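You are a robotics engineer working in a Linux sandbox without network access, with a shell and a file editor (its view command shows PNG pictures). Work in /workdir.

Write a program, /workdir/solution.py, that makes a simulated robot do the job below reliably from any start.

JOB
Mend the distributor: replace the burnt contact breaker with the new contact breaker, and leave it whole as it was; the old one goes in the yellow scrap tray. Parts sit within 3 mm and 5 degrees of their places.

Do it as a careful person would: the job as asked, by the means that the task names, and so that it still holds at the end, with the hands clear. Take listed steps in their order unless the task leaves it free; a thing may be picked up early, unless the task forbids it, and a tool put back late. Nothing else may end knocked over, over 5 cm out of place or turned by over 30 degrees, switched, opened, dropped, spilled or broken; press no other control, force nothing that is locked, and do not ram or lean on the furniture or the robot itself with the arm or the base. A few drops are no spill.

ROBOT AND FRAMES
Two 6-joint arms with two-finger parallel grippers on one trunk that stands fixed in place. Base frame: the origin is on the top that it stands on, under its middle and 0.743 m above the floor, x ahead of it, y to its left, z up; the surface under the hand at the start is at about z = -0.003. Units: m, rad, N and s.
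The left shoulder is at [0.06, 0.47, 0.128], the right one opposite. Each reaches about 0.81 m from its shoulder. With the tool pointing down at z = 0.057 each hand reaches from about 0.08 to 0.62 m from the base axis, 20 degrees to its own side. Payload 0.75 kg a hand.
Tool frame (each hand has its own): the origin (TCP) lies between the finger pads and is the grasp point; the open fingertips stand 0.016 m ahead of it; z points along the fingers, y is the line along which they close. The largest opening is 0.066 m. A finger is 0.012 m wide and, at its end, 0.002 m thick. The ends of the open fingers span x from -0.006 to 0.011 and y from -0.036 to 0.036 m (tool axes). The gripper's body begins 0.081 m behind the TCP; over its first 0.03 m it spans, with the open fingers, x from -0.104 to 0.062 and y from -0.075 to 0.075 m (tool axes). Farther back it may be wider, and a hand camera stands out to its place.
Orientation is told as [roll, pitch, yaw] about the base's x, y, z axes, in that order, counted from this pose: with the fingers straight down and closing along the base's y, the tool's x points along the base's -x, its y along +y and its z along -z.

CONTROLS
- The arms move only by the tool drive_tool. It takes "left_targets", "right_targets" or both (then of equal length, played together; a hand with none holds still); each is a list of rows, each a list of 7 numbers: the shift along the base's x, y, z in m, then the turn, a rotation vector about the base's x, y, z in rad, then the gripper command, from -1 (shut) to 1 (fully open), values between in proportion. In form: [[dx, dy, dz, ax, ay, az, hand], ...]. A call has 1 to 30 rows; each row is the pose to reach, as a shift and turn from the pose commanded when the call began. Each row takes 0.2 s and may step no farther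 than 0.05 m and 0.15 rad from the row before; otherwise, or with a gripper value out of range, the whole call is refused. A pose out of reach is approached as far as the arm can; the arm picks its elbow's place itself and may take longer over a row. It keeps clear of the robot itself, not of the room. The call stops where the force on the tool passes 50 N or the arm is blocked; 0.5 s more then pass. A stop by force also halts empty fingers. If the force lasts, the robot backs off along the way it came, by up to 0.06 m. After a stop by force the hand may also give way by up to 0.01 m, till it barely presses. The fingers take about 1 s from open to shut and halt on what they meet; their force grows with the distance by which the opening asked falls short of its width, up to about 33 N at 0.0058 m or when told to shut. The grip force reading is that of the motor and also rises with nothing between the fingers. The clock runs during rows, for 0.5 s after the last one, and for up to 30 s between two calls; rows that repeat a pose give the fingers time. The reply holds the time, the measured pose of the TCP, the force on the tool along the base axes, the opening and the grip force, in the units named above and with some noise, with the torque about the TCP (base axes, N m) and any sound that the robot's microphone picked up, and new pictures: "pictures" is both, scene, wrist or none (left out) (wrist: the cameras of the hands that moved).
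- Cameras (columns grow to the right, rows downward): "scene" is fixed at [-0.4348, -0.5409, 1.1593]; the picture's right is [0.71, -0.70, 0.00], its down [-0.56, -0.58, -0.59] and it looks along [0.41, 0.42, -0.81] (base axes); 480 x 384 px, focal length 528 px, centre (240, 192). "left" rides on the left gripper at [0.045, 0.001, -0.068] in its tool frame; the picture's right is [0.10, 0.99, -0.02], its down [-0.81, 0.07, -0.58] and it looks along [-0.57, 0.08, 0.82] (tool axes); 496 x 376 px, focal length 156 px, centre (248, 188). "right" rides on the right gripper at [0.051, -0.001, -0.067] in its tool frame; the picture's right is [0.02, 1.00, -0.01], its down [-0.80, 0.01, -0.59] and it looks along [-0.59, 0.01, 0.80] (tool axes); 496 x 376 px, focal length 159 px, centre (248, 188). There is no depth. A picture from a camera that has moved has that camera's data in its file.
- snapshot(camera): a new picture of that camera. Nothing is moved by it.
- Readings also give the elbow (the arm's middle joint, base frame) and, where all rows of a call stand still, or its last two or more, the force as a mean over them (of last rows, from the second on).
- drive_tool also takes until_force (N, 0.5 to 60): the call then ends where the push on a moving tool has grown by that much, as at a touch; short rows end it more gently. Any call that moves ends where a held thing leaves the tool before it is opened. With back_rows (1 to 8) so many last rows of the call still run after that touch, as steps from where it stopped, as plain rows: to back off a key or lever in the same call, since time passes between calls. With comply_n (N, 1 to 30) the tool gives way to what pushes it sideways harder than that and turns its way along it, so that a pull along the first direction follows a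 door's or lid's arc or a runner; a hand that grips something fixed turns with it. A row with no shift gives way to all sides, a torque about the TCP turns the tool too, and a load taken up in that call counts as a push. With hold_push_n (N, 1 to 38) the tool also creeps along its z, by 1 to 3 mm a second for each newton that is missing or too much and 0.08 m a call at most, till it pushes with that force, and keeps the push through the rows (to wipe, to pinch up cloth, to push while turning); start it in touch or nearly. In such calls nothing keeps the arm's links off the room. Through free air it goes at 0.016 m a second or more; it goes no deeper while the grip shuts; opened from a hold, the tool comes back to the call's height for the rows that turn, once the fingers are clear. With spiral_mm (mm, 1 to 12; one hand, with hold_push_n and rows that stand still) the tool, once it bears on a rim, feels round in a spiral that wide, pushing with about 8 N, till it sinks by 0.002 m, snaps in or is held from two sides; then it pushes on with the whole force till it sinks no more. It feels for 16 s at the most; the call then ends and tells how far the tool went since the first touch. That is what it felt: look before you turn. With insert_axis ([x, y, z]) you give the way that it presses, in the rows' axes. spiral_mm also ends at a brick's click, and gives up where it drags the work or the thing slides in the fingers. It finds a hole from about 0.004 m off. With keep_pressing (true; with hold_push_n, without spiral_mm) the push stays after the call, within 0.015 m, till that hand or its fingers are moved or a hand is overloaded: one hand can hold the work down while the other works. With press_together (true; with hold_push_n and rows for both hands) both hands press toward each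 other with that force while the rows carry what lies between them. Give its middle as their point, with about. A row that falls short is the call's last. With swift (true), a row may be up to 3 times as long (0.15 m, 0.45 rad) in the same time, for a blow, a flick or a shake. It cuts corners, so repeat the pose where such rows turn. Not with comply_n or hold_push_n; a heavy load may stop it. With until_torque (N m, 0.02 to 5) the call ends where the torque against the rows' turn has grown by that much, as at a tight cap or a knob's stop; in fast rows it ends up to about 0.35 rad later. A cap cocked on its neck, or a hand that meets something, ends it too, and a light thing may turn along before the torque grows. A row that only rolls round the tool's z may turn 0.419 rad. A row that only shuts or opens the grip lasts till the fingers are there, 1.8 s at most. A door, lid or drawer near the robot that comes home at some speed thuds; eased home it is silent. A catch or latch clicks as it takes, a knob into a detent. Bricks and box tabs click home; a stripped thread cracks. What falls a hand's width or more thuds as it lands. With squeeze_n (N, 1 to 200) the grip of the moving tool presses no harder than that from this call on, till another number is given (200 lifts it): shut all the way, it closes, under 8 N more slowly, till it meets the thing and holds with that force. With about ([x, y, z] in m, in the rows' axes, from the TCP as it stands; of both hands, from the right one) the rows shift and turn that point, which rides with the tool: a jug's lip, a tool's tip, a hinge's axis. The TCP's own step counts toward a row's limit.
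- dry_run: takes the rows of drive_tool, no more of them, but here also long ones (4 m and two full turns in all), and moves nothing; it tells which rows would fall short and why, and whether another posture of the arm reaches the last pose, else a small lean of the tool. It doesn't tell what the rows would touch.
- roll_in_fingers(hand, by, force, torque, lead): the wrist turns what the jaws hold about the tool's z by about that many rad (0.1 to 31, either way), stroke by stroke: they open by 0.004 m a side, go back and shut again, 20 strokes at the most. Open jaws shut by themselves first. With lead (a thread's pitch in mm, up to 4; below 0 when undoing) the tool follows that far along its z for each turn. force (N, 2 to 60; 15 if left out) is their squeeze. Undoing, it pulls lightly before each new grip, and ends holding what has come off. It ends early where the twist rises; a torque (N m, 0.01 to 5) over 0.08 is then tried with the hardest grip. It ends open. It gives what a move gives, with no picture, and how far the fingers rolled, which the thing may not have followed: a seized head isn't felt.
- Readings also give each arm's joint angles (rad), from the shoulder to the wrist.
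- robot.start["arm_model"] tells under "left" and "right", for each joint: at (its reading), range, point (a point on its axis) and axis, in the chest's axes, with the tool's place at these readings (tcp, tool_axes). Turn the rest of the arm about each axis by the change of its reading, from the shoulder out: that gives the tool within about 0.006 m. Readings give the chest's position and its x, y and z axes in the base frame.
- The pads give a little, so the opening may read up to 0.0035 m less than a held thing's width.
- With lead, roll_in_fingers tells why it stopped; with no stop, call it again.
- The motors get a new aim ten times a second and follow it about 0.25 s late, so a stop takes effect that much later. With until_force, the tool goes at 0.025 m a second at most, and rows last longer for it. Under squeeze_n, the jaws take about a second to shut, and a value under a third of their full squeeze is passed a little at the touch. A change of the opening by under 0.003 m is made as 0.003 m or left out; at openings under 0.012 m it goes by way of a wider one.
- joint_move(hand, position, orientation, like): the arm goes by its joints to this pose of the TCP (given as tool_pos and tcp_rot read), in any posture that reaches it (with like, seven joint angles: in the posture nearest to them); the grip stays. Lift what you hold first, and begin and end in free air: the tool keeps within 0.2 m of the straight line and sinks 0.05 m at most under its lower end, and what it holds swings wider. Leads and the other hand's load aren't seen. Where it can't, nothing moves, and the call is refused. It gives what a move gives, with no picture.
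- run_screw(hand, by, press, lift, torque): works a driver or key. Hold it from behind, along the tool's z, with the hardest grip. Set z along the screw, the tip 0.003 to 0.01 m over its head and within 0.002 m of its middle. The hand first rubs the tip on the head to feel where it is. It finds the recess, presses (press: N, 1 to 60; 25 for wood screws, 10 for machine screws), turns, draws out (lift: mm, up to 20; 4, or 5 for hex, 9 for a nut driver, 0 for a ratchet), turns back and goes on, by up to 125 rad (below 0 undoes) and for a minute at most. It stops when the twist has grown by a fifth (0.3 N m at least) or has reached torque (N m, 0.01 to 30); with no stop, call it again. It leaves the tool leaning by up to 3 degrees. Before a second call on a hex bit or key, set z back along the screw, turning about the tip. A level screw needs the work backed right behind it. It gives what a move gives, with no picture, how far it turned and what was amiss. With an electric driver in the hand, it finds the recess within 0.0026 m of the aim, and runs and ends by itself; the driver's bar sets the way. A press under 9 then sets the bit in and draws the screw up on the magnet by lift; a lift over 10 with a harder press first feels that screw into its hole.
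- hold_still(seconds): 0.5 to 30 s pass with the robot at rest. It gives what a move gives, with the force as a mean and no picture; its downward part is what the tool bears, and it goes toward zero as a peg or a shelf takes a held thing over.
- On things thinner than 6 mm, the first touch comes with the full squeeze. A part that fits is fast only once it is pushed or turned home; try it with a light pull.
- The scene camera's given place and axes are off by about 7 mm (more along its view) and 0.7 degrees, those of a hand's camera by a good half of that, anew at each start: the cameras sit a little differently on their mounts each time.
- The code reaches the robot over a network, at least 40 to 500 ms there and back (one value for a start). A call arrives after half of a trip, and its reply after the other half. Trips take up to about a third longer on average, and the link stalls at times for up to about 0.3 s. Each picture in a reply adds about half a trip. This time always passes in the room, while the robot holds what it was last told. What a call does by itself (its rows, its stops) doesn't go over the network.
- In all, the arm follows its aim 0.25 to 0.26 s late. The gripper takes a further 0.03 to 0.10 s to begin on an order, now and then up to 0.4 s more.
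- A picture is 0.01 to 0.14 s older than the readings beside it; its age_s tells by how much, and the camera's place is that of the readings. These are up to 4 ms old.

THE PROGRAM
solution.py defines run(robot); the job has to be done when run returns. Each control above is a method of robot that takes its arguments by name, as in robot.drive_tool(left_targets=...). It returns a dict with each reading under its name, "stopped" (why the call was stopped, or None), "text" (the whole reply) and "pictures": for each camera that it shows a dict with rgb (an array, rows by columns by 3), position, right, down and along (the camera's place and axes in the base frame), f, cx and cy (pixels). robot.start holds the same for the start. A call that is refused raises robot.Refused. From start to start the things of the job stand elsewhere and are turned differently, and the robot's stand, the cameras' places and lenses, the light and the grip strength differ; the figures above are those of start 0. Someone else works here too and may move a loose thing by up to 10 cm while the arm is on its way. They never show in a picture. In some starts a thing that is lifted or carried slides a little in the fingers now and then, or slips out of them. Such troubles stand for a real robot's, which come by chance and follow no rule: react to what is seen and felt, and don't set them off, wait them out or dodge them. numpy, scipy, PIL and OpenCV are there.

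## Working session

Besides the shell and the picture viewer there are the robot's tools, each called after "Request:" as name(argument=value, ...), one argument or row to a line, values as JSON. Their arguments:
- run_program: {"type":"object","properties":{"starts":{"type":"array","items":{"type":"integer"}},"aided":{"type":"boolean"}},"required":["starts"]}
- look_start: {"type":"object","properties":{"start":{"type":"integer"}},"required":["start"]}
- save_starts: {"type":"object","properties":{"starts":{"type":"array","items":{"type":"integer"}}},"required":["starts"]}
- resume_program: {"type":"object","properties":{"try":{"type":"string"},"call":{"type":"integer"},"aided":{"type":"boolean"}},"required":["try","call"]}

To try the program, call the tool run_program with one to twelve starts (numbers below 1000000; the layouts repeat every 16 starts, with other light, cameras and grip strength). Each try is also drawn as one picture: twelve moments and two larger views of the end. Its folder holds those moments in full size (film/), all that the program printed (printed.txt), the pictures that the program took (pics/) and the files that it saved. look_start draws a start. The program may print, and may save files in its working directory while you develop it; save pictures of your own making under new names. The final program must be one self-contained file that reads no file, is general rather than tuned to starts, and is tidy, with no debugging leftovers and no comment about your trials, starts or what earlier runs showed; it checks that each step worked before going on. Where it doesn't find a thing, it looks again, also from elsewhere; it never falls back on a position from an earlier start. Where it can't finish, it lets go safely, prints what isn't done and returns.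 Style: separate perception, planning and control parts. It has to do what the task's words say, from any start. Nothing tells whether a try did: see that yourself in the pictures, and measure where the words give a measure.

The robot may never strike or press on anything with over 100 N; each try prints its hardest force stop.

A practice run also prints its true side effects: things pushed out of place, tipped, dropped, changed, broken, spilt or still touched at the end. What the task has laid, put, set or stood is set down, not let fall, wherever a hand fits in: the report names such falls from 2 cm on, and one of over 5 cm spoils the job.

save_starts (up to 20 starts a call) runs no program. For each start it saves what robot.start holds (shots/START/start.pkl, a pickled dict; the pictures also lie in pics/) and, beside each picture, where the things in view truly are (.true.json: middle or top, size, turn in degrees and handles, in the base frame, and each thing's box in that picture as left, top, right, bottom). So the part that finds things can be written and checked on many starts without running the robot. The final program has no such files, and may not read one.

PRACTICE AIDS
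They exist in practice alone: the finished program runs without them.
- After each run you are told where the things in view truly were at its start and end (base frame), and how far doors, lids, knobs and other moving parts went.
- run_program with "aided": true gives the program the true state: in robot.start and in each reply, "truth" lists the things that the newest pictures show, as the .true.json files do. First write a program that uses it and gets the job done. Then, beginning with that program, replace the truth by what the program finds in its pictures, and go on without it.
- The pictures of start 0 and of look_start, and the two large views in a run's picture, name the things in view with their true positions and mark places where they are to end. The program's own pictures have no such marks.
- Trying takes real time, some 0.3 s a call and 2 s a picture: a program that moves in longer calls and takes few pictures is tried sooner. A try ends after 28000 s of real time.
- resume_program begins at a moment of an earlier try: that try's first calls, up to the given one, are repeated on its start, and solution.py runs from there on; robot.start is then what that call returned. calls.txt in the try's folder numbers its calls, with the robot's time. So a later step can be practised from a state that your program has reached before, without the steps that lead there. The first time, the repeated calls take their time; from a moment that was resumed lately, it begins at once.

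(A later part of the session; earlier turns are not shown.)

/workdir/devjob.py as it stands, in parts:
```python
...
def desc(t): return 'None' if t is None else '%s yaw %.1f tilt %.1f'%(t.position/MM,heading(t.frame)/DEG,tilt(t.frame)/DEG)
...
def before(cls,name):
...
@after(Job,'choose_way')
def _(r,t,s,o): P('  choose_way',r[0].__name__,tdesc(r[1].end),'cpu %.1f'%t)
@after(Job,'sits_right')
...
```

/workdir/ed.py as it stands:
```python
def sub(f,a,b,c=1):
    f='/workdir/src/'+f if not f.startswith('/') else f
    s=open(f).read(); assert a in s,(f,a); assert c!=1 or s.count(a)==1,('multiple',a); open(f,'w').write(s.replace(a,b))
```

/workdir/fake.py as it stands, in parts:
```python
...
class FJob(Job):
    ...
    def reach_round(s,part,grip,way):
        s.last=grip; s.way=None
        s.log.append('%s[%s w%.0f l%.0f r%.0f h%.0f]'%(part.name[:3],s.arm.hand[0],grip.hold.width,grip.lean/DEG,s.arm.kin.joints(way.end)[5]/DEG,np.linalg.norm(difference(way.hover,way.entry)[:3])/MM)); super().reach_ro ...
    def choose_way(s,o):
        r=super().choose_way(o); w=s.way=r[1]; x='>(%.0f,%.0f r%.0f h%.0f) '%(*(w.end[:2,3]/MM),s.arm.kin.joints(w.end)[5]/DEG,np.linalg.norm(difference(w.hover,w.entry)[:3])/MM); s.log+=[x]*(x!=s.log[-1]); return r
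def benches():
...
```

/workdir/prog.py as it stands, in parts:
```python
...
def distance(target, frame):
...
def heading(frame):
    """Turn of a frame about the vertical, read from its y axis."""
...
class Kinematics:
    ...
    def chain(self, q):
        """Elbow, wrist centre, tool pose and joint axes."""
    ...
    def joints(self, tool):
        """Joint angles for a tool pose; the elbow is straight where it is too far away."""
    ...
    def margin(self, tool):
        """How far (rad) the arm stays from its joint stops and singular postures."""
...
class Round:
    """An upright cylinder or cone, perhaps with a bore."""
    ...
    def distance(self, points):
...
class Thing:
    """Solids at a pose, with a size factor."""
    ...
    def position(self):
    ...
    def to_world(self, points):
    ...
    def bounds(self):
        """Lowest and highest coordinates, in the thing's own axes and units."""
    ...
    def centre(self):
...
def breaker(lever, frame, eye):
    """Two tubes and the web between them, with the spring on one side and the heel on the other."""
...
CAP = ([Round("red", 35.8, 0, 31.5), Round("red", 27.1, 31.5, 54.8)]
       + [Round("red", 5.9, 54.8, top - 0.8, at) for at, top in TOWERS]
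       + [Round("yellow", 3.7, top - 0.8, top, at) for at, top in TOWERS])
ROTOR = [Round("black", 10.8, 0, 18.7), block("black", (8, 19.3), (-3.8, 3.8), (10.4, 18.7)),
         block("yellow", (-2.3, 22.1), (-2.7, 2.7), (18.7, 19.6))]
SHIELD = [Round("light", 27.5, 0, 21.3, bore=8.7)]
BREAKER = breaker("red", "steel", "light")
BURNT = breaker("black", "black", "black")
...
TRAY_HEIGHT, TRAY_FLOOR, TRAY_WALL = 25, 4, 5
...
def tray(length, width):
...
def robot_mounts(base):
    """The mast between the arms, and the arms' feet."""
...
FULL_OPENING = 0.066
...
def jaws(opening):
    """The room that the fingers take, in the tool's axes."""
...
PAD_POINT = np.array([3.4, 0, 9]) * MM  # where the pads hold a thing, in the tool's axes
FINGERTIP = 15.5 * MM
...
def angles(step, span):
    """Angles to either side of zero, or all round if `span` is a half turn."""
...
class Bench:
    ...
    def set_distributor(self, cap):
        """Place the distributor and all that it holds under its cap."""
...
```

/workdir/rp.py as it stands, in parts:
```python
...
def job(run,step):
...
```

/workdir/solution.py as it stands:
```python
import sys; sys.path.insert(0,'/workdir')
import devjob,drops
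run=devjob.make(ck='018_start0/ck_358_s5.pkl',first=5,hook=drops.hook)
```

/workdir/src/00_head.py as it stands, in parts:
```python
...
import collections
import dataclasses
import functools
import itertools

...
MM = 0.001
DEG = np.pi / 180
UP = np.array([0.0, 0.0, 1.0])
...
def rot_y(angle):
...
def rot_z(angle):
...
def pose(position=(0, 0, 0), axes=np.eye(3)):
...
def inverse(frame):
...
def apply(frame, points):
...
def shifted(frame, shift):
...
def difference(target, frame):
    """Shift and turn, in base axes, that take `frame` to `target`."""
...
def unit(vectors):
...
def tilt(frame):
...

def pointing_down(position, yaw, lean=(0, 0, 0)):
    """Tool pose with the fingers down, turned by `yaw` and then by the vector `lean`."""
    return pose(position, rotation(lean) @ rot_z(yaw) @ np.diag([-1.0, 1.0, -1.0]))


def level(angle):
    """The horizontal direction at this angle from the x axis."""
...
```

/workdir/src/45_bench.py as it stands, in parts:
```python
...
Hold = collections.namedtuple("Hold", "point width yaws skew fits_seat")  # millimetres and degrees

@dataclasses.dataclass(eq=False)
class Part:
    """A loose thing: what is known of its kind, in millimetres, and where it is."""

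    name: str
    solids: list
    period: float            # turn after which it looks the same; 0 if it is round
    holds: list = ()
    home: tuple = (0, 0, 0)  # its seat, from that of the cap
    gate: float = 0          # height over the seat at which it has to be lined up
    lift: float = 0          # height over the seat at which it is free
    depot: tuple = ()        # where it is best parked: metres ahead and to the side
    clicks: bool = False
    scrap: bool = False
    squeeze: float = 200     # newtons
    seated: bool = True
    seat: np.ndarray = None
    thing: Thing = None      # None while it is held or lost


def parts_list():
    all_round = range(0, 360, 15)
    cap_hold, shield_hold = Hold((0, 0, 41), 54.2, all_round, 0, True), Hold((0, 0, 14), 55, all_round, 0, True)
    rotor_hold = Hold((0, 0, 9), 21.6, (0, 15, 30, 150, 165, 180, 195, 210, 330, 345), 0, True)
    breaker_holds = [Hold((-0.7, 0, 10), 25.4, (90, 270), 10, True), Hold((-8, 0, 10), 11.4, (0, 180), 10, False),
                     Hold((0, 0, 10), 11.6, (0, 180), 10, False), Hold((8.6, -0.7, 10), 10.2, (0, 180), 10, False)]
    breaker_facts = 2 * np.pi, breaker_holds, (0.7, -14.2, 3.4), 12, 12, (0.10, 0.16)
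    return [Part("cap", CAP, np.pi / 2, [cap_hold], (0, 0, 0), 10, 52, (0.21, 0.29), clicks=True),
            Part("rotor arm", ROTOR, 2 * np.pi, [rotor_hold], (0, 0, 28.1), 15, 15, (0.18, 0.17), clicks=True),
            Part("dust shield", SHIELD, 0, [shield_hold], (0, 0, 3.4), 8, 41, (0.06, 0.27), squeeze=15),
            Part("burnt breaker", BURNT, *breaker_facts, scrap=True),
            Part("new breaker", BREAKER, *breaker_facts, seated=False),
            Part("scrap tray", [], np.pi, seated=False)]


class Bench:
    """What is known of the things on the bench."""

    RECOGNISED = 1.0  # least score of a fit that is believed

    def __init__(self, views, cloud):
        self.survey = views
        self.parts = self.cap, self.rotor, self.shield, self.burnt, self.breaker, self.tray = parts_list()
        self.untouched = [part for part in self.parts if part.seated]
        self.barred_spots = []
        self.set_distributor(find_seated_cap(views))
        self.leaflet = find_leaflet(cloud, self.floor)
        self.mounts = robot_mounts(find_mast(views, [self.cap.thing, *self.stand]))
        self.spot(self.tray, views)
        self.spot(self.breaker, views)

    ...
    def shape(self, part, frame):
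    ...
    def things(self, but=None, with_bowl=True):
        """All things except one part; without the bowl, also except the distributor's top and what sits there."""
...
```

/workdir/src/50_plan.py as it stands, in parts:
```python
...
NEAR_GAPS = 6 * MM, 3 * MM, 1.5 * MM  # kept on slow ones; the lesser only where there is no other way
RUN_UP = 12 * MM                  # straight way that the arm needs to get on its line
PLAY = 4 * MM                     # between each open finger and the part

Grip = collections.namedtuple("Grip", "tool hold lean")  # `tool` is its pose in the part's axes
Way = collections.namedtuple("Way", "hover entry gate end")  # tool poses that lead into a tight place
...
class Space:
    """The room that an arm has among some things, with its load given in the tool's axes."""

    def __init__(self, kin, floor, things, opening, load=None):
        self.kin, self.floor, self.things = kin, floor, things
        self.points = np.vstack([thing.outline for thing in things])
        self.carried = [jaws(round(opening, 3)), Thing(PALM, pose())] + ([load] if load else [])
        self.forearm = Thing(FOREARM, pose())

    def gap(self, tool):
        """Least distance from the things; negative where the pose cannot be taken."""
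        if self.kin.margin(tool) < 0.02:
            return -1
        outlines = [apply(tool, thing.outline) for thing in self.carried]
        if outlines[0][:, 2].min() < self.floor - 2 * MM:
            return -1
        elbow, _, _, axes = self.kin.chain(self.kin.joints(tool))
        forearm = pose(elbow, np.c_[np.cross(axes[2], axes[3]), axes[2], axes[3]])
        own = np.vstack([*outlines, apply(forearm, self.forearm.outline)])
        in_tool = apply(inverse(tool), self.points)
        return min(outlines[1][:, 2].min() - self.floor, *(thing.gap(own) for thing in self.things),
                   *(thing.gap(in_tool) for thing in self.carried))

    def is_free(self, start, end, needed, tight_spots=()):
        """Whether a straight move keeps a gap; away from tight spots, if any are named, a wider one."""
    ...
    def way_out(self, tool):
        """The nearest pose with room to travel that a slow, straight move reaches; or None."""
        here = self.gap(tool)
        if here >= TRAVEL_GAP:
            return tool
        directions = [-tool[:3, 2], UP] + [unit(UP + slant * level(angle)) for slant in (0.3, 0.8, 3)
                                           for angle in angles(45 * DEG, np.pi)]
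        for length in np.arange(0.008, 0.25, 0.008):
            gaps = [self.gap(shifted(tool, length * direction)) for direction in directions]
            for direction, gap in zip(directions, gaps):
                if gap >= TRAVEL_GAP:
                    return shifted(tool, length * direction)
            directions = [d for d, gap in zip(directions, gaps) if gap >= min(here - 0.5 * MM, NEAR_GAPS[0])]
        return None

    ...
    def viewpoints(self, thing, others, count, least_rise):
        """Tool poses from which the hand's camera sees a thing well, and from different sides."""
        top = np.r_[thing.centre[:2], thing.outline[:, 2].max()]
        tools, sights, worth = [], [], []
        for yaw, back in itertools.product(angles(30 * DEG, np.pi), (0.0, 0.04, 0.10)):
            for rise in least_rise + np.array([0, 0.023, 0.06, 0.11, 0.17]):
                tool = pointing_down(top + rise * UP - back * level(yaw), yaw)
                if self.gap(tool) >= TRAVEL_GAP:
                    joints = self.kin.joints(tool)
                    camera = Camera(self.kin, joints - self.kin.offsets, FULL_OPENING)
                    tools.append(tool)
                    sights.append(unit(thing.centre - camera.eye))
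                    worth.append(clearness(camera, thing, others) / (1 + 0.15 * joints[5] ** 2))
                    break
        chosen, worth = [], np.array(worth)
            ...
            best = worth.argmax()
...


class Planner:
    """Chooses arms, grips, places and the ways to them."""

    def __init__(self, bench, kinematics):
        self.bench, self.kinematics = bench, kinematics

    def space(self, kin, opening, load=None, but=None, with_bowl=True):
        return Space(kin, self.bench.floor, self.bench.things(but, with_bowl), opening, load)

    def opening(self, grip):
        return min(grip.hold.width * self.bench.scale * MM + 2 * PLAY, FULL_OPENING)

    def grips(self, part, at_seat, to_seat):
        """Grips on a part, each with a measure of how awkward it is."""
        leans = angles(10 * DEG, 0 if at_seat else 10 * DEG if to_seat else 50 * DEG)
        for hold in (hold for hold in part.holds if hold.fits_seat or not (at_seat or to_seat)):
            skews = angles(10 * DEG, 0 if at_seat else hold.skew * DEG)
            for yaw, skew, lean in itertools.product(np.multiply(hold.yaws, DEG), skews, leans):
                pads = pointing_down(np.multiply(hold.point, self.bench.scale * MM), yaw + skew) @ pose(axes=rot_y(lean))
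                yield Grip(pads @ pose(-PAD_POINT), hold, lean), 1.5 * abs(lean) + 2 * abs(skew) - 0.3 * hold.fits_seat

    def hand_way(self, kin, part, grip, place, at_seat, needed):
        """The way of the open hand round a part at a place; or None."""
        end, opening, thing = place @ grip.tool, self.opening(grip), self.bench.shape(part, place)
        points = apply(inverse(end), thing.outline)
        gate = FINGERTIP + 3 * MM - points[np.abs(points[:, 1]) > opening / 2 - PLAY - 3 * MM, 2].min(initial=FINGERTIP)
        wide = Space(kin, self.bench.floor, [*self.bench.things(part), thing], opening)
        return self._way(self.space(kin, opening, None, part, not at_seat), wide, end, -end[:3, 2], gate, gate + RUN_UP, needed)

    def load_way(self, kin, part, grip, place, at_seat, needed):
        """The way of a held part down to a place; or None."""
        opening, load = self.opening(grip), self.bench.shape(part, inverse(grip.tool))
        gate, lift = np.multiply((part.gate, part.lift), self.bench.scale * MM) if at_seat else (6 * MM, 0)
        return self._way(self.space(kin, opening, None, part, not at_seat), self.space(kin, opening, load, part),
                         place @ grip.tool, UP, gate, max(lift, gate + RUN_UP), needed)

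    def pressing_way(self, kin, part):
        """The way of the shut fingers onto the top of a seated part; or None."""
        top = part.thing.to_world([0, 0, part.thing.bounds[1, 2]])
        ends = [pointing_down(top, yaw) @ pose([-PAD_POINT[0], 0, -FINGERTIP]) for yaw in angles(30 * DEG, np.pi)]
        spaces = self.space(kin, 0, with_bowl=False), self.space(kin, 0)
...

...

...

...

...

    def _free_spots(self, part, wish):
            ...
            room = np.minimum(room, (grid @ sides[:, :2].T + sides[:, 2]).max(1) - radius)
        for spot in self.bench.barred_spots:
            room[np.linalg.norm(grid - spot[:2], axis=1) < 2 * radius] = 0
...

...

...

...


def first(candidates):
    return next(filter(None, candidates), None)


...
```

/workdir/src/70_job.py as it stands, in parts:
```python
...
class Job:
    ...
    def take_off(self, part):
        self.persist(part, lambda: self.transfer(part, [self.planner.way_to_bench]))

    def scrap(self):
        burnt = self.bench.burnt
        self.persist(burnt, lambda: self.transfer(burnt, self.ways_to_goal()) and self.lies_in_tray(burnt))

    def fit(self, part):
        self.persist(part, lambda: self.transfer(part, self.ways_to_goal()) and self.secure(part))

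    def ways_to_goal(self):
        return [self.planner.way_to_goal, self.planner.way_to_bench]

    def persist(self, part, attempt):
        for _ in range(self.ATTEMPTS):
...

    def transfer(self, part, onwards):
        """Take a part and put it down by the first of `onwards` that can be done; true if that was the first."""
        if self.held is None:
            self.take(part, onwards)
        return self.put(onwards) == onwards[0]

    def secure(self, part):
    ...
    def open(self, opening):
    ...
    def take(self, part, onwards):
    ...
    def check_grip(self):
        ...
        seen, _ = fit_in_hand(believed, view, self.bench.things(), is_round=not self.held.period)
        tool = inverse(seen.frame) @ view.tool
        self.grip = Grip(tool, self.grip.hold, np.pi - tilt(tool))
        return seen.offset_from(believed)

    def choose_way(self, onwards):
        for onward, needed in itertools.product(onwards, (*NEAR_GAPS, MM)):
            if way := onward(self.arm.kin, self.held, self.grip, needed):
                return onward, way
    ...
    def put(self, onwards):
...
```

View /workdir/start0/pics/000_scene.png

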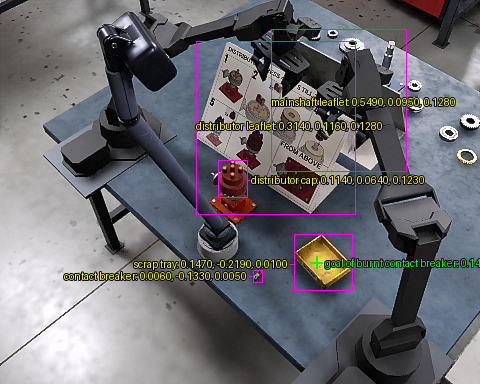

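```bash
cd /workdir
python - <<'E'
from ed import sub
f='50_plan.py'
s=open('src/'+f).read()
a=s.index('class Planner:'); b=s.index('def first(candidates)')
new='''class Planner:
    """Chooses arms, grips, places and the ways to them."""

    def __init__(self, bench, kinematics):
        self.bench, self.kinematics = bench, kinematics
        self.bad_spots, self.bad_tools = [], []  # where putting down and taking have not worked

    def space(self, kin, opening, load=None, but=None, with_bowl=True):
        return Space(kin, self.bench.floor, self.bench.things(but, with_bowl) + self.bench.unexplored, opening, load)

    def opening(self, grip):
        return min(grip.hold.width * self.bench.scale * MM + 2 * PLAY, FULL_OPENING)

    # ---- taking ----

    def grips(self, part, place, at_seat, to_seat):
        """Grips on a part at a place, each with a measure of how awkward it is."""
        leans = angles(10 * DEG, 0 if at_seat else 10 * DEG if to_seat else np.pi)
        outline = self.bench.shape(part, place).outline
        for hold in (hold for hold in part.holds if hold.fits_seat or not (at_seat or to_seat)):
            skews = angles(10 * DEG, 0 if at_seat else 10 * DEG * bool(hold.skew) if to_seat else hold.skew * DEG)
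            for yaw, skew, lean in itertools.product(np.multiply(hold.yaws, DEG), skews, leans):
                pads = pointing_down(np.multiply(hold.point, self.bench.scale * MM), yaw + skew) @ pose(axes=rot_y(lean))
                tool = place @ pads @ pose(-PAD_POINT)
                if slant(tool) > MOST_SLANT:
                    continue
                open_jaws = jaws(round(self.opening(Grip(tool, hold)), 3))
                too_deep = max(outline[:, 2].min() + 0.5 * MM - apply(tool, open_jaws.outline)[:, 2].min(), 0)
                tool = shifted(tool, too_deep * UP)
                if too_deep < 4.5 * MM and open_jaws.gap(apply(inverse(tool), outline)) > MM:
                    awkward = 1.5 * slant(tool) + 2 * abs(skew) + 2 * abs(tool[2, 1]) + 200 * too_deep
                    yield Grip(inverse(place) @ tool, hold), awkward - 0.3 * hold.fits_seat

    def pick(self, part, place, at_seat, stage):
        """Arm, grip and way for taking a part from a place so that it can be put down at a stage; or None."""
        to_seat = stage == Stage.GOAL and not part.scrap

        def cost(option):
            kin, grip, awkward = option
            rolls = [abs(kin.joints(frame @ grip.tool)[5]) for frame in (place, part.seat)]
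            crowded = at_seat and not part.scrap and kin.shoulder[1] * self.bench.tray.thing.position[1] > 0
            behind_shaft = (at_seat or to_seat) and grip.tool[:2, 0] @ part.home[:2] < -1
            steepest = max(slant(frame @ grip.tool) for frame in (place, self.attitude(part, grip, stage)))
            failures = sum(np.linalg.norm(difference(place @ grip.tool, bad) / np.repeat([0.02, 0.3], 3)) < 1
                           for bad in self.bad_tools)
            return (0.2 * rolls[0] + 0.3 * rolls[1] * to_seat + 3 * np.linalg.norm(place[:3, 3] - kin.shoulder)
                    + awkward + crowded + behind_shaft + 3 * max(steepest - 40 * DEG, 0) + 0.5 * failures ** 2)

        options = [(kin, grip, awkward) for grip, awkward in self.grips(part, place, at_seat, to_seat)
                   if self.attitude(part, grip, stage) is not None
                   for kin in self.kinematics if kin.margin(place @ grip.tool) > 0.05]
        for needed, (kin, grip, _) in itertools.product(NEAR_GAPS, sorted(options, key=cost)):
            way = self.hand_way(kin, part, grip, place, at_seat, needed)
            if (way and self.load_way(kin, part, grip, place, at_seat, needed)
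                    and self.way_down(kin, part, grip, stage, needed)):
                return kin, grip, way
        return None

    # ---- ways into tight places ----

    def hand_way(self, kin, part, grip, place, at_seat, needed):
        """The way of the open hand round a part at a place; or None."""
        end, opening, thing = place @ grip.tool, self.opening(grip), self.bench.shape(part, place)
        points = apply(inverse(end), thing.outline)
        gate = FINGERTIP + 3 * MM - points[np.abs(points[:, 1]) > opening / 2 - PLAY - 3 * MM, 2].min(initial=FINGERTIP)
        wide = Space(kin, self.bench.floor, [*self.bench.things(part), thing], opening)
        return self._way(self.space(kin, opening, None, part, not at_seat), wide, end, -end[:3, 2], gate, gate + RUN_UP, needed)

    def load_way(self, kin, part, grip, place, at_seat, needed):
        """The way of a held part down to a place; or None."""
        opening, load = self.opening(grip), self.bench.shape(part, inverse(grip.tool))
        gate, lift = np.multiply((part.gate, part.lift), self.bench.scale * MM) if at_seat else (6 * MM, 0)
        return self._way(self.space(kin, opening, None, part, not at_seat), self.space(kin, opening, load, part),
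                         place @ grip.tool, UP, gate, max(lift, gate + RUN_UP), needed)

    def pressing_way(self, kin, part):
        """The way of the shut fingers onto the top of a seated part; or None."""
        top = part.thing.to_world([0, 0, part.thing.bounds[1, 2]])
        ends = [pointing_down(top, yaw) @ pose([-PAD_POINT[0], 0, -FINGERTIP]) for yaw in angles(30 * DEG, np.pi)]
        spaces = self.space(kin, 0, with_bowl=False), self.space(kin, 0)
        return first(self._way(*spaces, end, UP, 4 * MM, 4 * MM + RUN_UP, NEAR_GAPS[0])
                     for end in sorted(ends, key=lambda end: abs(kin.joints(end)[5])))

    @staticmethod
    def _way(near, wide, end, outward, gate, entry, needed):
        entry = shifted(end, entry * outward)
        if near.gap(end) < needed or near.gap(entry) < needed or not near.is_free(entry, end, needed):
            return None
        hover = wide.way_out(entry)
        return None if hover is None else Way(hover, entry, shifted(end, gate * outward), end)

    # ---- putting down ----

    @staticmethod
    def attitude(part, grip, stage):
        """How a part in this grip is turned to put it down at a stage; or None if it cannot be."""
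        if stage == Stage.GOAL and part.scrap:
            return resting_on(grip.tool[:3, 2])
        if stage == Stage.GOAL:
            return pose() if grip.hold.fits_seat and slant(grip.tool) < 15 * DEG else None
        level_ones = [rest for rest in part.rests(stage) if abs((rest @ grip.tool)[2, 1]) < 0.4]
        best = min(level_ones, key=lambda rest: slant(rest @ grip.tool), default=None)
        return best if level_ones and slant(best @ grip.tool) < MOST_SLANT else None

    def way_down(self, kin, part, grip, stage, needed):
        """The way of a held part to its goal, or to a free spot from which it can go on; or None."""
        attitude = self.attitude(part, grip, stage)
        if attitude is None:
            return None
        if stage == Stage.GOAL and not part.scrap:
            return self.load_way(kin, part, grip, part.seat, True, needed)
        if stage == Stage.GOAL:
            spots = [self.bench.tray.thing.position + TRAY_FLOOR * MM * UP]
        else:
            spots = itertools.islice(self._free_spots(part, np.multiply(part.depot, [1, np.sign(kin.shoulder[1])])), 12)
        for spot in spots:
            for place in self._places(kin, self.bench.shape(part, attitude), grip, spot):
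                way = self.load_way(kin, part, grip, place, False, needed)
                if way and (stage == Stage.GOAL or self.pick(part, place, False, Stage(stage - 1))):
                    return way
        return None

    def _places(self, kin, shape, grip, spot):
        """Poses of a shape, turned about the vertical, at a spot that the arm reaches; the easiest first."""
        tips = apply(shape.frame @ grip.tool, jaws(round(self.opening(grip), 3)).outline)
        foot = shifted(shape.frame, -np.r_[shape.centre[:2], min(shape.outline[:, 2].min(), tips[:, 2].min())])
        places = [pose(spot, rot_z(turn)) @ foot for turn in angles(30 * DEG, np.pi)]
        return sorted((place for place in places if kin.margin(place @ grip.tool) > 0.1),
                      key=lambda place: np.abs(kin.joints(place @ grip.tool)[[3, 5]]).sum())

    def _free_spots(self, part, wish):
        """Spots with room round them, those near `wish` first."""
        radius = max(np.ptp(self.bench.shape(part, pose()).outline[:, 0]) / 2, 0.02)
        grid = np.array(list(itertools.product(np.arange(radius - 0.01, 0.22, 0.005), np.arange(-0.29, 0.295, 0.005))))
        room = np.full(len(grid), np.inf)
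        for thing in self.bench.things(part):
            sides = ConvexHull(thing.outline[:, :2]).equations
            room = np.minimum(room, (grid @ sides[:, :2].T + sides[:, 2]).max(1) - radius)
        for spot in self.bad_spots:
            room[np.linalg.norm(grid - spot[:2], axis=1) < 2 * radius] = 0
        merit = 15 * np.minimum(room, 0.035) - np.linalg.norm(grid - wish, axis=1)
        while (room > 0.012).any():
            spot = grid[np.argmax(np.where(room > 0.012, merit, -np.inf))]
            yield np.r_[spot, self.bench.floor]
            room[np.linalg.norm(grid - spot, axis=1) < 0.035] = 0


'''
open('src/'+f,'w').write(s[:a]+new+s[b:])
sub(f,'''Grip = collections.namedtuple("Grip", "tool hold lean")  #''','''Grip = collections.namedtuple("Grip", "tool hold")  #''')
sub(f,'''PLAY = 4 * MM                     # between each open finger and the part
''','''PLAY = 4 * MM                     # between each open finger and the part
MOST_SLANT = 62 * DEG             # of the hand, from pointing straight down
''')
sub(f,'''    """The room that an arm has among some things, with its load given in the tool's axes."""

''','''    """The room that an arm has among some things, with its load given in the tool's axes."""

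    MAST = robot_mounts(pose())[:2]
    PALM, FOREARM = Thing(PALM, pose()), Thing(FOREARM, pose())

''')
sub(f,'''        self.carried = [jaws(round(opening, 3)), Thing(PALM, pose())] + ([load] if load else [])
        self.forearm = Thing(FOREARM, pose())
''','''        self.carried = [jaws(round(opening, 3)), self.PALM] + ([load] if load else [])
        self.guarded = np.vstack([jaws(round(opening + 0.01, 3)).outline, self.PALM.outline])
''')
sub(f,'''        elbow, _, _, axes = self.kin.chain(self.kin.joints(tool))
''','''        joints = self.kin.joints(tool)
        elbow, _, _, axes = self.kin.chain(joints)
''')
sub(f,"self.forearm.outline","self.FOREARM.outline")
sub(f,'''                   *(thing.gap(in_tool) for thing in self.carried))
''','''                   *(thing.gap(in_tool) for thing in self.carried), self._guard_gap(joints))

    def _guard_gap(self, joints):
        """Room left before the robot, which goes by its bare readings, holds the hand off its mast."""
        hand = apply(self.kin.tool(joints - self.kin.offsets), self.guarded)
        return min(thing.gap(hand) for thing in self.MAST) - 4 * MM
''')
sub(f,"unit(UP + slant * level(angle)) for slant in","unit(UP + aside * level(angle)) for aside in")
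sub('00_head.py','''def pointing_down(''','''def slant(tool):
    """Angle by which a tool is off pointing straight down."""
    return np.pi - tilt(tool)


def resting_on(side):
    """A pose in which this direction of the frame's own points down."""
    up = -unit(np.asarray(side, float))
    across = unit(np.cross(up, [1, 0, 0] if abs(up[0]) < 0.9 else UP))
    return pose(axes=np.array([np.cross(across, up), across, up]))


def pointing_down(''')
sub('00_head.py',"import dataclasses\n","import dataclasses\nimport enum\n")
f='45_bench.py'
sub(f,'''

@dataclasses.dataclass(eq=False)''','''

class Stage(enum.IntEnum):
    """How a part is put down.  From each of these, one grip takes it on to the one before."""

    GOAL, STANDING, LYING, OVERTURNED = range(4)


@dataclasses.dataclass(eq=False)''')
sub(f,'''    holds: list = ()
''','''    holds: list = ()
    flanks: list = ()        # directions of its own that may point down when it lies
''')
sub(f,'''    thing: Thing = None      # None while it is held or lost
''','''    thing: Thing = None      # None while it is held or lost
    last_seen: Thing = None

    def rests(self, stage):
        sides = {Stage.STANDING: [-UP], Stage.LYING: self.flanks, Stage.OVERTURNED: [UP]}[stage]
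        return [resting_on(side) for side in sides]

    def lose(self):
        self.last_seen, self.thing = self.thing, None
''')
s=open('src/'+f).read()
a=s.index('def parts_list'); b=s.index('class Bench')
open('src/'+f,'w').write(s[:a]+'''def parts_list():
    all_round = range(0, 360, 15)
    cap = Part("cap", CAP, np.pi / 2, gate=10, lift=52, depot=(0.21, 0.29), clicks=True,
               holds=[Hold((0, 0, 41), 54.2, all_round, 0, True), Hold((0, 0, 49), 54.2, all_round, 0, False)],
               flanks=[level(angle * DEG) + 0.37 * UP for angle in all_round])
    rotor = Part("rotor arm", ROTOR, 2 * np.pi, home=(0, 0, 28.1), gate=15, lift=15, depot=(0.18, 0.17), clicks=True,
                 holds=[Hold((0, 0, 9), 21.6, (0, 15, 30, 150, 165, 180, 195, 210, 330, 345), 0, True),
                        Hold((5, 0, 14), 31.5, (90, 270), 20, False)],
                 flanks=[level(70 * DEG), level(-70 * DEG)])
    shield = Part("dust shield", SHIELD, 0, home=(0, 0, 3.4), gate=8, lift=41, depot=(0.06, 0.27), squeeze=15,
                  holds=[Hold((0, 0, 14), 55, all_round, 0, True)],
                  flanks=[level(angle * DEG) for angle in all_round])
    new = Part("new breaker", BREAKER, 2 * np.pi, home=(0.7, -14.2, 3.4), gate=12, lift=12, depot=(0.10, 0.16),
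               holds=[Hold((-0.7, 0, 10), 25.4, (90, 270), 10, True), Hold((-8, 0, 10), 11.4, (0, 180), 10, False),
                      Hold((0, 0, 10), 11.6, (0, 180), 10, False), Hold((8.6, -0.7, 10), 10.2, (0, 180), 10, False)],
               flanks=[level(90 * DEG), level(-90 * DEG)], seated=False)
    burnt = dataclasses.replace(new, name="burnt breaker", solids=BURNT, scrap=True, seated=True)
    return [cap, rotor, shield, burnt, new, Part("scrap tray", [], np.pi, seated=False)]


'''+s[b:])
sub(f,"        self.barred_spots = []\n","        self.unexplored = []  # room in which a lost part may be\n")
f='70_job.py'
sub(f,'''        self.persist(part, lambda: self.transfer(part, [self.planner.way_to_bench]))''','''        self.persist(part, lambda: self.transfer(part, Stage.STANDING))''')
sub(f,"self.transfer(burnt, self.ways_to_goal())","self.transfer(burnt, Stage.GOAL)")
sub(f,"self.transfer(part, self.ways_to_goal())","self.transfer(part, Stage.GOAL)")
sub(f,'''    def ways_to_goal(self):
        return [self.planner.way_to_goal, self.planner.way_to_bench]

''','')
sub(f,'''    def transfer(self, part, onwards):
        """Take a part and put it down by the first of `onwards` that can be done; true if that was the first."""
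        if self.held is None:
            self.take(part, onwards)
        return self.put(onwards) == onwards[0]
''','''    def transfer(self, part, stage):
        """Take a part and put it down as near to a stage as one grip allows; true if it has got there."""
        stages = list(Stage)[stage:]
        if self.held is None:
            self.take(part, stages)
        return self.put(stages) == stage
''')
s=open('src/'+f).read()
s=s.replace("onward(self.arm.kin, self.held, self.grip, needed)","self.planner.way_down(self.arm.kin, self.held, self.grip, stage, needed)")
s=s.replace("self.planner.way_to_goal","Stage.GOAL").replace("[self.planner.way_to_bench]","list(Stage)[1:]").replace("onwards","stages").replace("onward","stage")
s=s.replace("self.bench.barred_spots","self.planner.bad_spots")
s=s.replace('''        tool = inverse(seen.frame) @ view.tool
        self.grip = Grip(tool, self.grip.hold, np.pi - tilt(tool))
''','''        self.grip = Grip(inverse(seen.frame) @ view.tool, self.grip.hold)
''')
open('src/'+f,'w').write(s)
s=open('fake.py').read().replace('grip.hold.width,grip.lean/DEG','grip.hold.width,slant(way.end)/DEG').replace("x='>(%.0f,%.0f r%.0f h%.0f) '%(*(w.end[:2,3]/MM),","x='>%d(%.0f,%.0f l%.0f r%.0f h%.0f) '%(r[0],*(w.end[:2,3]/MM),slant(w.end)/DEG,")
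open('fake.py','w').write(s)
s=open('devjob.py').read().replace("r[0].__name__","r[0].name")
open('devjob.py','w').write(s)
E
python build.py; (timeout 560 python fake.py 32 33 34 35 36 37 38 39 > a.txt 2>&1 &  timeout 560 python fake.py 40 41 42 43 44 45 46 47 > b.txt 2>&1; wait); cat a.txt b.txt | sed -E 's/cap\[.*bur\[/bur[/; s/ dus\[.*FAILED/ FAILED/; s/ dus\[.*//' | cut -c1-330
```

```text
32 20s fast 8.9 m in 97, slow 1.17 bur[r w25 l0 r85 h16]>0(144,-215 l0 r12 h0) new[r w25 l0 r-166 h0]>0(98,64 l0 r95 h16)
33 17s fast 8.6 m in 100, slow 1.17 bur[r w25 l0 r81 h8]>0(187,-246 l0 r0 h0) new[r w25 l0 r-60 h0]>0(142,26 l0 r81 h16)
    !! views 2
34 26s fast 8.7 m in 100, slow 1.21 bur[r w25 l0 r79 h8]>0(158,-189 l0 r11 h0) new[r w25 l0 r-126 h0]>0(125,80 l0 r79 h16)
35 18s fast 9.6 m in 104, slow 1.11 bur[r w25 l0 r83 h8]>0(165,-279 l0 r1 h0) new[r w25 l0 r139 h0]>0(110,-26 l0 r83 h16)
36 27s fast 8.8 m in 107, slow 1.34 bur[r w25 l0 r87 h8]>0(35,-203 l0 r5 h0) new[l w25 l40 r59 h0]>1(87,175 l40 r42 h0) new[l w25 l0 r96 h0]>0(98,24 l0 r-84 h16)
37 21s fast 9.6 m in 111, slow 1.23 bur[r w25 l0 r78 h8]>0(201,-256 l0 r-3 h0) new[r w25 l0 r-48 h16]>0(127,12 l0 r78 h16)
38 16s fast 4.0 m in 45, slow 0.61 bur[r w25 l0 r82 h8]>0(147,-214 l0 r11 h0) FAILED fit the new breaker: no hand gets at the new breaker
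39 21s fast 8.6 m in 109, slow 1.13 bur[l w25 l0 r-85 h8]>0(129,-114 l0 r7 h0) new[l w25 l10 r132 h0]>0(80,56 l10 r92 h16)
40 21s fast 8.8 m in 102, slow 1.17 bur[r w25 l0 r84 h8]>0(162,-167 l0 r11 h0) new[r w25 l10 r-117 h0]>0(115,78 l10 r97 h16)
41 21s fast 8.9 m in 108, slow 1.20 bur[r w25 l0 r90 h16]>0(62,-124 l0 r-0 h0) new[l w25 l0 r1 h8]>0(102,75 l0 r-70 h16)
42 18s fast 9.3 m in 109, slow 1.15 bur[r w25 l0 r86 h8]>0(134,-237 l0 r12 h0) new[r w25 l0 r-151 h0]>0(99,26 l0 r86 h16)
43 19s fast 8.3 m in 106, slow 1.17 bur[r w25 l0 r83 h8]>0(169,-190 l0 r9 h0) new[r w25 l10 r-62 h0]>0(115,75 l10 r87 h16)
45 23s fast 9.1 m in 109, slow 1.21 bur[r w25 l0 r88 h16]>0(85,-169 l0 r-5 h0) new[r w25 l0 r17 h0]>0(128,72 l0 r88 h16)
46 20s fast 9.2 m in 102, slow 1.15 bur[r w25 l0 r86 h16]>0(153,-234 l0 r8 h0) new[l w25 l10 r87 h0]>0(114,40 l10 r-78 h16)
47 20s fast 8.8 m in 105, slow 1.18 bur[r w25 l0 r80 h16]>0(82,-163 l0 r-4 h0) new[l w25 l0 r80 h0]>0(91,63 l0 r-92 h16)
44 35s fast 10.2 m in 118, slow 1.31 bur[r w25 l0 r86 h8]>0(77,-182 l0 r-3 h0) new[l w10 l10 r-14 h0]>1(3,277 l10 r3 h0) new[l w25 l0 r-75 h8]>0(72,65 l0 r-91 h16)
```

```bash
cd /workdir && cat > t40.py <<'E'
from fake import *
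import rp
for src in('fake','run'):
    if src=='fake': n,arms,b=[x for x in benches() if x[0]==38][0]
    else:
        j=rp.job('019_start6',5); arms,b0=j.arms,j.bench
        b.set_distributor(b0.cap.thing.at(b0.cap.seat)); b.breaker.thing=b0.breaker.thing; b.mounts=b0.mounts
    for p in b.parts[:4]: p.thing=None
    pl=Planner(b,[a.kin for a in arms]); part=b.breaker; place=part.thing.frame; print(desc(part.thing),desc(b.body),b.mounts[0].position/MM)
    part.holds=[h._replace(skew=20 if h.fits_seat else 50) for h in part.holds]
    out=[]
    for grip,aw in pl.grips(part,place,False,False):
        for kin in pl.kinematics:
            T=place@grip.tool
            if kin.margin(T)<.05: continue
            sp=pl.space(kin,pl.opening(grip),None,part); g=sp.gap(T); gg=sp._guard_gap(kin.joints(T))
            out.append((g/MM,gg/MM,kin.shoulder[1]>0,grip.hold.width,heading(grip.tool)/DEG,slant(T)/DEG,(kin.tool(kin.joints(T)-kin.offsets)-T)[:3,3]/MM,T[:3,2]))
    seen=set()
    for o in sorted(out,key=lambda o:-o[0]):
        k=(o[3],round(o[4])%180)
        if k not in seen and o[0]>-3: seen.add(k); print('gap %.1f guard %.1f L=%d w%.1f yaw %.0f slant %.0f read-true %s z %s'%o)
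E
python t40.py
```

```text
[49.24 60.58 -2.00] yaw 2.8 tilt 0.0 s 1.124 [144.26  59.34  97.18] yaw -89.8 tilt 0.0 s 1.124 [3.58 1.21 0.28]
gap -2.7 guard -2.7 L=1 w25.4 yaw 100 slant 30 read-true [-1.20 -0.55 -2.73] z [ 0.11 -0.49 -0.87]
[48.65 60.70 -2.35] yaw 3.1 tilt 0.0 s 1.117 [144.07  59.15  97.07] yaw -89.8 tilt 0.4 s 1.118 [ 2.91  1.58 -0.99]
gap -2.7 guard -2.7 L=1 w25.4 yaw 100 slant 30 read-true [-0.56 -0.87 -2.74] z [ 0.11 -0.49 -0.87]
```

```bash
cd /workdir && grep -l guard.pkl t*.py; cat $(grep -l guard.pkl t*.py | head -1) | head -30; cat runs/021_start6/solution.py | head -40
```

```text
t31.py
t32.py
t33.py
from rp import *
import re
from scipy.optimize import least_squares
S=[]
for s in (6,0):
    out=pickle.load(open('runs/021_start%d/probe.pkl'%s,'rb'))
    print(s,dev.load('021_start%d'%s)[0][3]['chest position'],dev.load('021_start%d'%s)[0][3]['chest axes'])
    for w,Ts,rs,txt,az,yaw,lean in out:
        m=re.search(r"\(row (\d+): the arm would meet the robot's body; short by ([\d.]+)",txt)
        if m and int(m.group(1))>=3: S.append((s,w,Ts[int(m.group(1))-1],float(m.group(2)),az,rs[int(m.group(1))-1],wrap(yaw-az),lean))
        elif s==6: print('free',rs[-1]/MM,wrap(yaw-az)/DEG,lean/DEG,az/DEG,w,Ts[0][2,3])
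print(np.unique([x[3] for x in S],return_counts=True))
pickle.dump(S,open('guard.pkl','wb'))
M=robot_mounts(pose())
sol=[Thing([s],M[0].frame) for s in M[0].solids]+[M[1]]
from collections import defaultdict
for nm,F in (('hull',jaws),('seen',fingers)):
  R=defaultdict(list)
  for s,w,T,sh,az,r,ry,lean in S:
    if s!=6: continue
    H=[F(round(w,3)).at(T)]+[Thing([p],T) for p in PALM]
    G=np.array([[min(m.gap(h.to_world(np.vstack([q.samples[:,:3] for q in h.solids]))),h.gap(m.to_world(np.vstack([q.samples[:,:3] for q in m.solids])))) for m in sol] for h in H])
    i,j=np.unravel_index(G.argmin(),G.shape); R[i,j,int(abs(ry)>np.pi/2)].append(G.min()/MM)
  for k in sorted(R): print(nm,[int(x) for x in k],len(R[k]),np.percentile(R[k],[0,10,50,90,100]))
import sys; sys.path.insert(0,'/workdir')
from prog import *
from dev import wrap_run
import pickle,time,re
@wrap_run
def run(robot):
    a=Arm(robot,'left')
    a.travel(pointing_down([.15,.25,.28],-1.0))
    rng=np.random.default_rng(0); out=[]; M=robot_mounts(pose())
    for w in (.066,.036,.02):
        a.grip(w); sp=Space(a.kin,-.05,M,a.opening); n=0
        while n<130:
            az=rng.uniform(-20,100)*DEG; z=rng.uniform(.012,.035); yaw=rng.uniform(-200,60)*DEG; lean=rng.uniform(-50,50)*DEG
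            T=lambda r: pointing_down(r*level(az)+z*UP,yaw)@pose(axes=rot_y(lean))
            if a.kin.margin(T(.1))<.1 or a.kin.margin(T(.2))<.1 or sp.gap(T(.15))<0.001: continue
            r0=.15
            while sp.gap(T(r0))>0: r0-=max(.001,sp.gap(T(r0))*.8)
            rs=np.r_[r0+.08,r0+.03-.0015*np.arange(29)]
            r=robot.r.dry_run(left_targets=[[*map(float,difference(T(x),a.command)),2*w/0.066-1] for x in rs]); n+=1
            out.append((a.opening,[T(x) for x in rs],rs,r['text'],az,yaw,lean))
    pickle.dump(out,open('probe.pkl','wb'))
```

```bash
cd /workdir && cat > t41.py <<'E'
from vis import *
from scipy.optimize import least_squares
S=[x for x in pickle.load(open('guard.pkl','rb')) if x[0]==6]
T=np.array([x[2] for x in S]); W=np.array([x[1] for x in S])/MM; sh=np.array([x[3] for x in S]); az=np.array([x[4] for x in S])
T=T.copy(); T[:,:2,3]+=(sh-0.000)[:,None]*np.c_[np.cos(az),np.sin(az)]
print(np.unique(sh,return_counts=True))
t=np.linspace(0,1,24)[:,None,None]
def res(p,solids):
    a,b=p[:12].reshape(4,3),p[12:24].reshape(4,3)
    P=np.vstack([(a*(1-t)+b*t).reshape(-1,3),(a+np.roll(a,1,0))/2,(b+np.roll(b,1,0))/2,((a+np.roll(a,1,0))*(1-t)/2+(b+np.roll(b,1,0))*t/2).reshape(-1,3)]); P=P[None]+np.array([0,.5,0])*W[:,None,None]; P=np.concatenate([P,P*[1,-1,1]],1)
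    Q=np.einsum('nij,nkj->nki',T[:,:3,:3],P)+T[:,None,:3,3]/MM
    return np.min([s.distance(Q.reshape(-1,3)).reshape(len(T),-1).min(1) for s in solids],0)
p0=np.array([[9,0,15.5],[9,2,15.5],[-3,2,15.5],[-3,0,15.5],[31,0,-52],[31,25,-52],[-24,25,-52],[-24,0,-52]],float).ravel()
full=robot_mounts(pose())[0].solids
for nm,sol in(('full',full),('noplate',full[1:]),('r52',[Round('',52,-20,50),Round('',40,50,90)])):
    r=res(p0,sol); print(nm,'p0',np.percentile(r,[0,10,50,90,100]))
    f=least_squares(lambda p:np.r_[res(p,sol)-p[24],(p[:24]-p0)/10],np.r_[p0,5],loss='soft_l1',max_nfev=40)
    print(f.x[:24].reshape(2,12),f.x[24],np.percentile(res(f.x,sol)-f.x[24],[0,2,10,50,90,98,100]))
E
python t41.py
```

```text
(array([0.00, 0.00, 0.01]), array([144, 216,  15]))
full p0 [-8.60  0.57  7.87 27.53 71.96]
[[ -13.96   25.64    0.94   -3.12    0.75   35.29   14.69    6.27   24.58   25.15   -0.41   -3.74]
 [  74.86  -24.87  -74.85   39.99   50.51  -44.04  -27.77   73.52  -79.96 -100.06  -16.24  -20.81]] -8.206645062691587 [-13.08  -9.35  -6.13  -0.03   4.23   9.39  24.01]
noplate p0 [-8.60  0.59  7.87 27.65 71.96]
[[ -12.90   17.97   13.50    6.55  -33.61   31.34   21.11   14.43   10.52   36.27   11.85  -26.43]
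 [  72.66  -22.66  -70.16   33.21   67.51  -31.80  -54.13   57.36  -62.28 -105.86  -21.45  -17.46]] -9.777515167814952 [-11.89  -8.44  -5.66   0.02   4.59   9.53  27.53]
r52 p0 [-10.60  -2.05   4.86  24.29  68.61]
[[ -20.21   32.48    3.85  -53.60  -37.71   -0.67   24.91    3.05   22.92    8.89   31.37   25.18]
 [  89.59    5.31  -55.64   39.24   90.96  -54.35  -55.35   81.95  -65.26 -132.77  -46.53  -44.52]] -17.841685459661953 [-12.52  -6.34  -2.90  -0.15   6.61   9.65  14.63]
```

```bash
cd /workdir && python - <<'E'
s=open('t41.py').read()
s=s.replace("T=np.array([x[2] for x in S]);","""M=robot_mounts(pose())[:2]
fg=lambda x:M[0].gap(apply(x[2],jaws(round(x[1],3)).outline)); pg=lambda x:min(min(m.gap(apply(x[2],Space.PALM.outline)),Space.PALM.at(x[2]).gap(m.outline)) for m in M)
S=[x for x in S if fg(x)<.012 and pg(x)>.025]
T=np.array([x[2] for x in S]);""").replace("(sh-0.000)","(sh-0.0005)")
open('t41.py','w').write(s)
E
python t41.py
```

```text
(array([0.00, 0.00]), array([15, 18]))
full p0 [-9.09 -3.92  1.43  5.93  7.01]
[[ 12.21   1.29   7.59   5.13   5.06  13.54  -2.91   6.10   8.19   1.04  -2.55  11.42]
 [ 31.00  -0.00 -52.00  31.05  26.87 -51.26 -29.03  29.64 -46.72 -24.00   0.00 -52.00]] 3.020409400384217 [-8.58 -6.44 -2.96  0.04  0.76  1.40  2.31]
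noplate p0 [-9.09 -3.92  1.43  5.93  7.01]
[[ 12.07   1.24   8.11   5.67   5.15  13.32  -1.29   5.73  10.47  -0.26  -1.79  11.13]
 [ 31.00   0.00 -52.00  30.70  27.17 -50.89 -28.51  29.63 -45.46 -24.00   0.00 -52.00]] 2.804608693674267 [-8.62 -6.65 -2.97  0.09  0.76  1.42  2.31]
r52 p0 [-11.09  -5.92  -0.57   3.93   4.97]
[[  8.04   2.68  11.53   5.92   2.79  13.55  -0.70   4.20  11.26   0.50   0.65  12.31]
 [ 31.00   0.00 -52.00  31.31  26.58 -51.02 -28.41  29.48 -48.84 -24.00   0.00 -52.00]] 1.7224773115714114 [-9.45 -7.69 -3.36  0.14  0.93  1.31  1.37]
```

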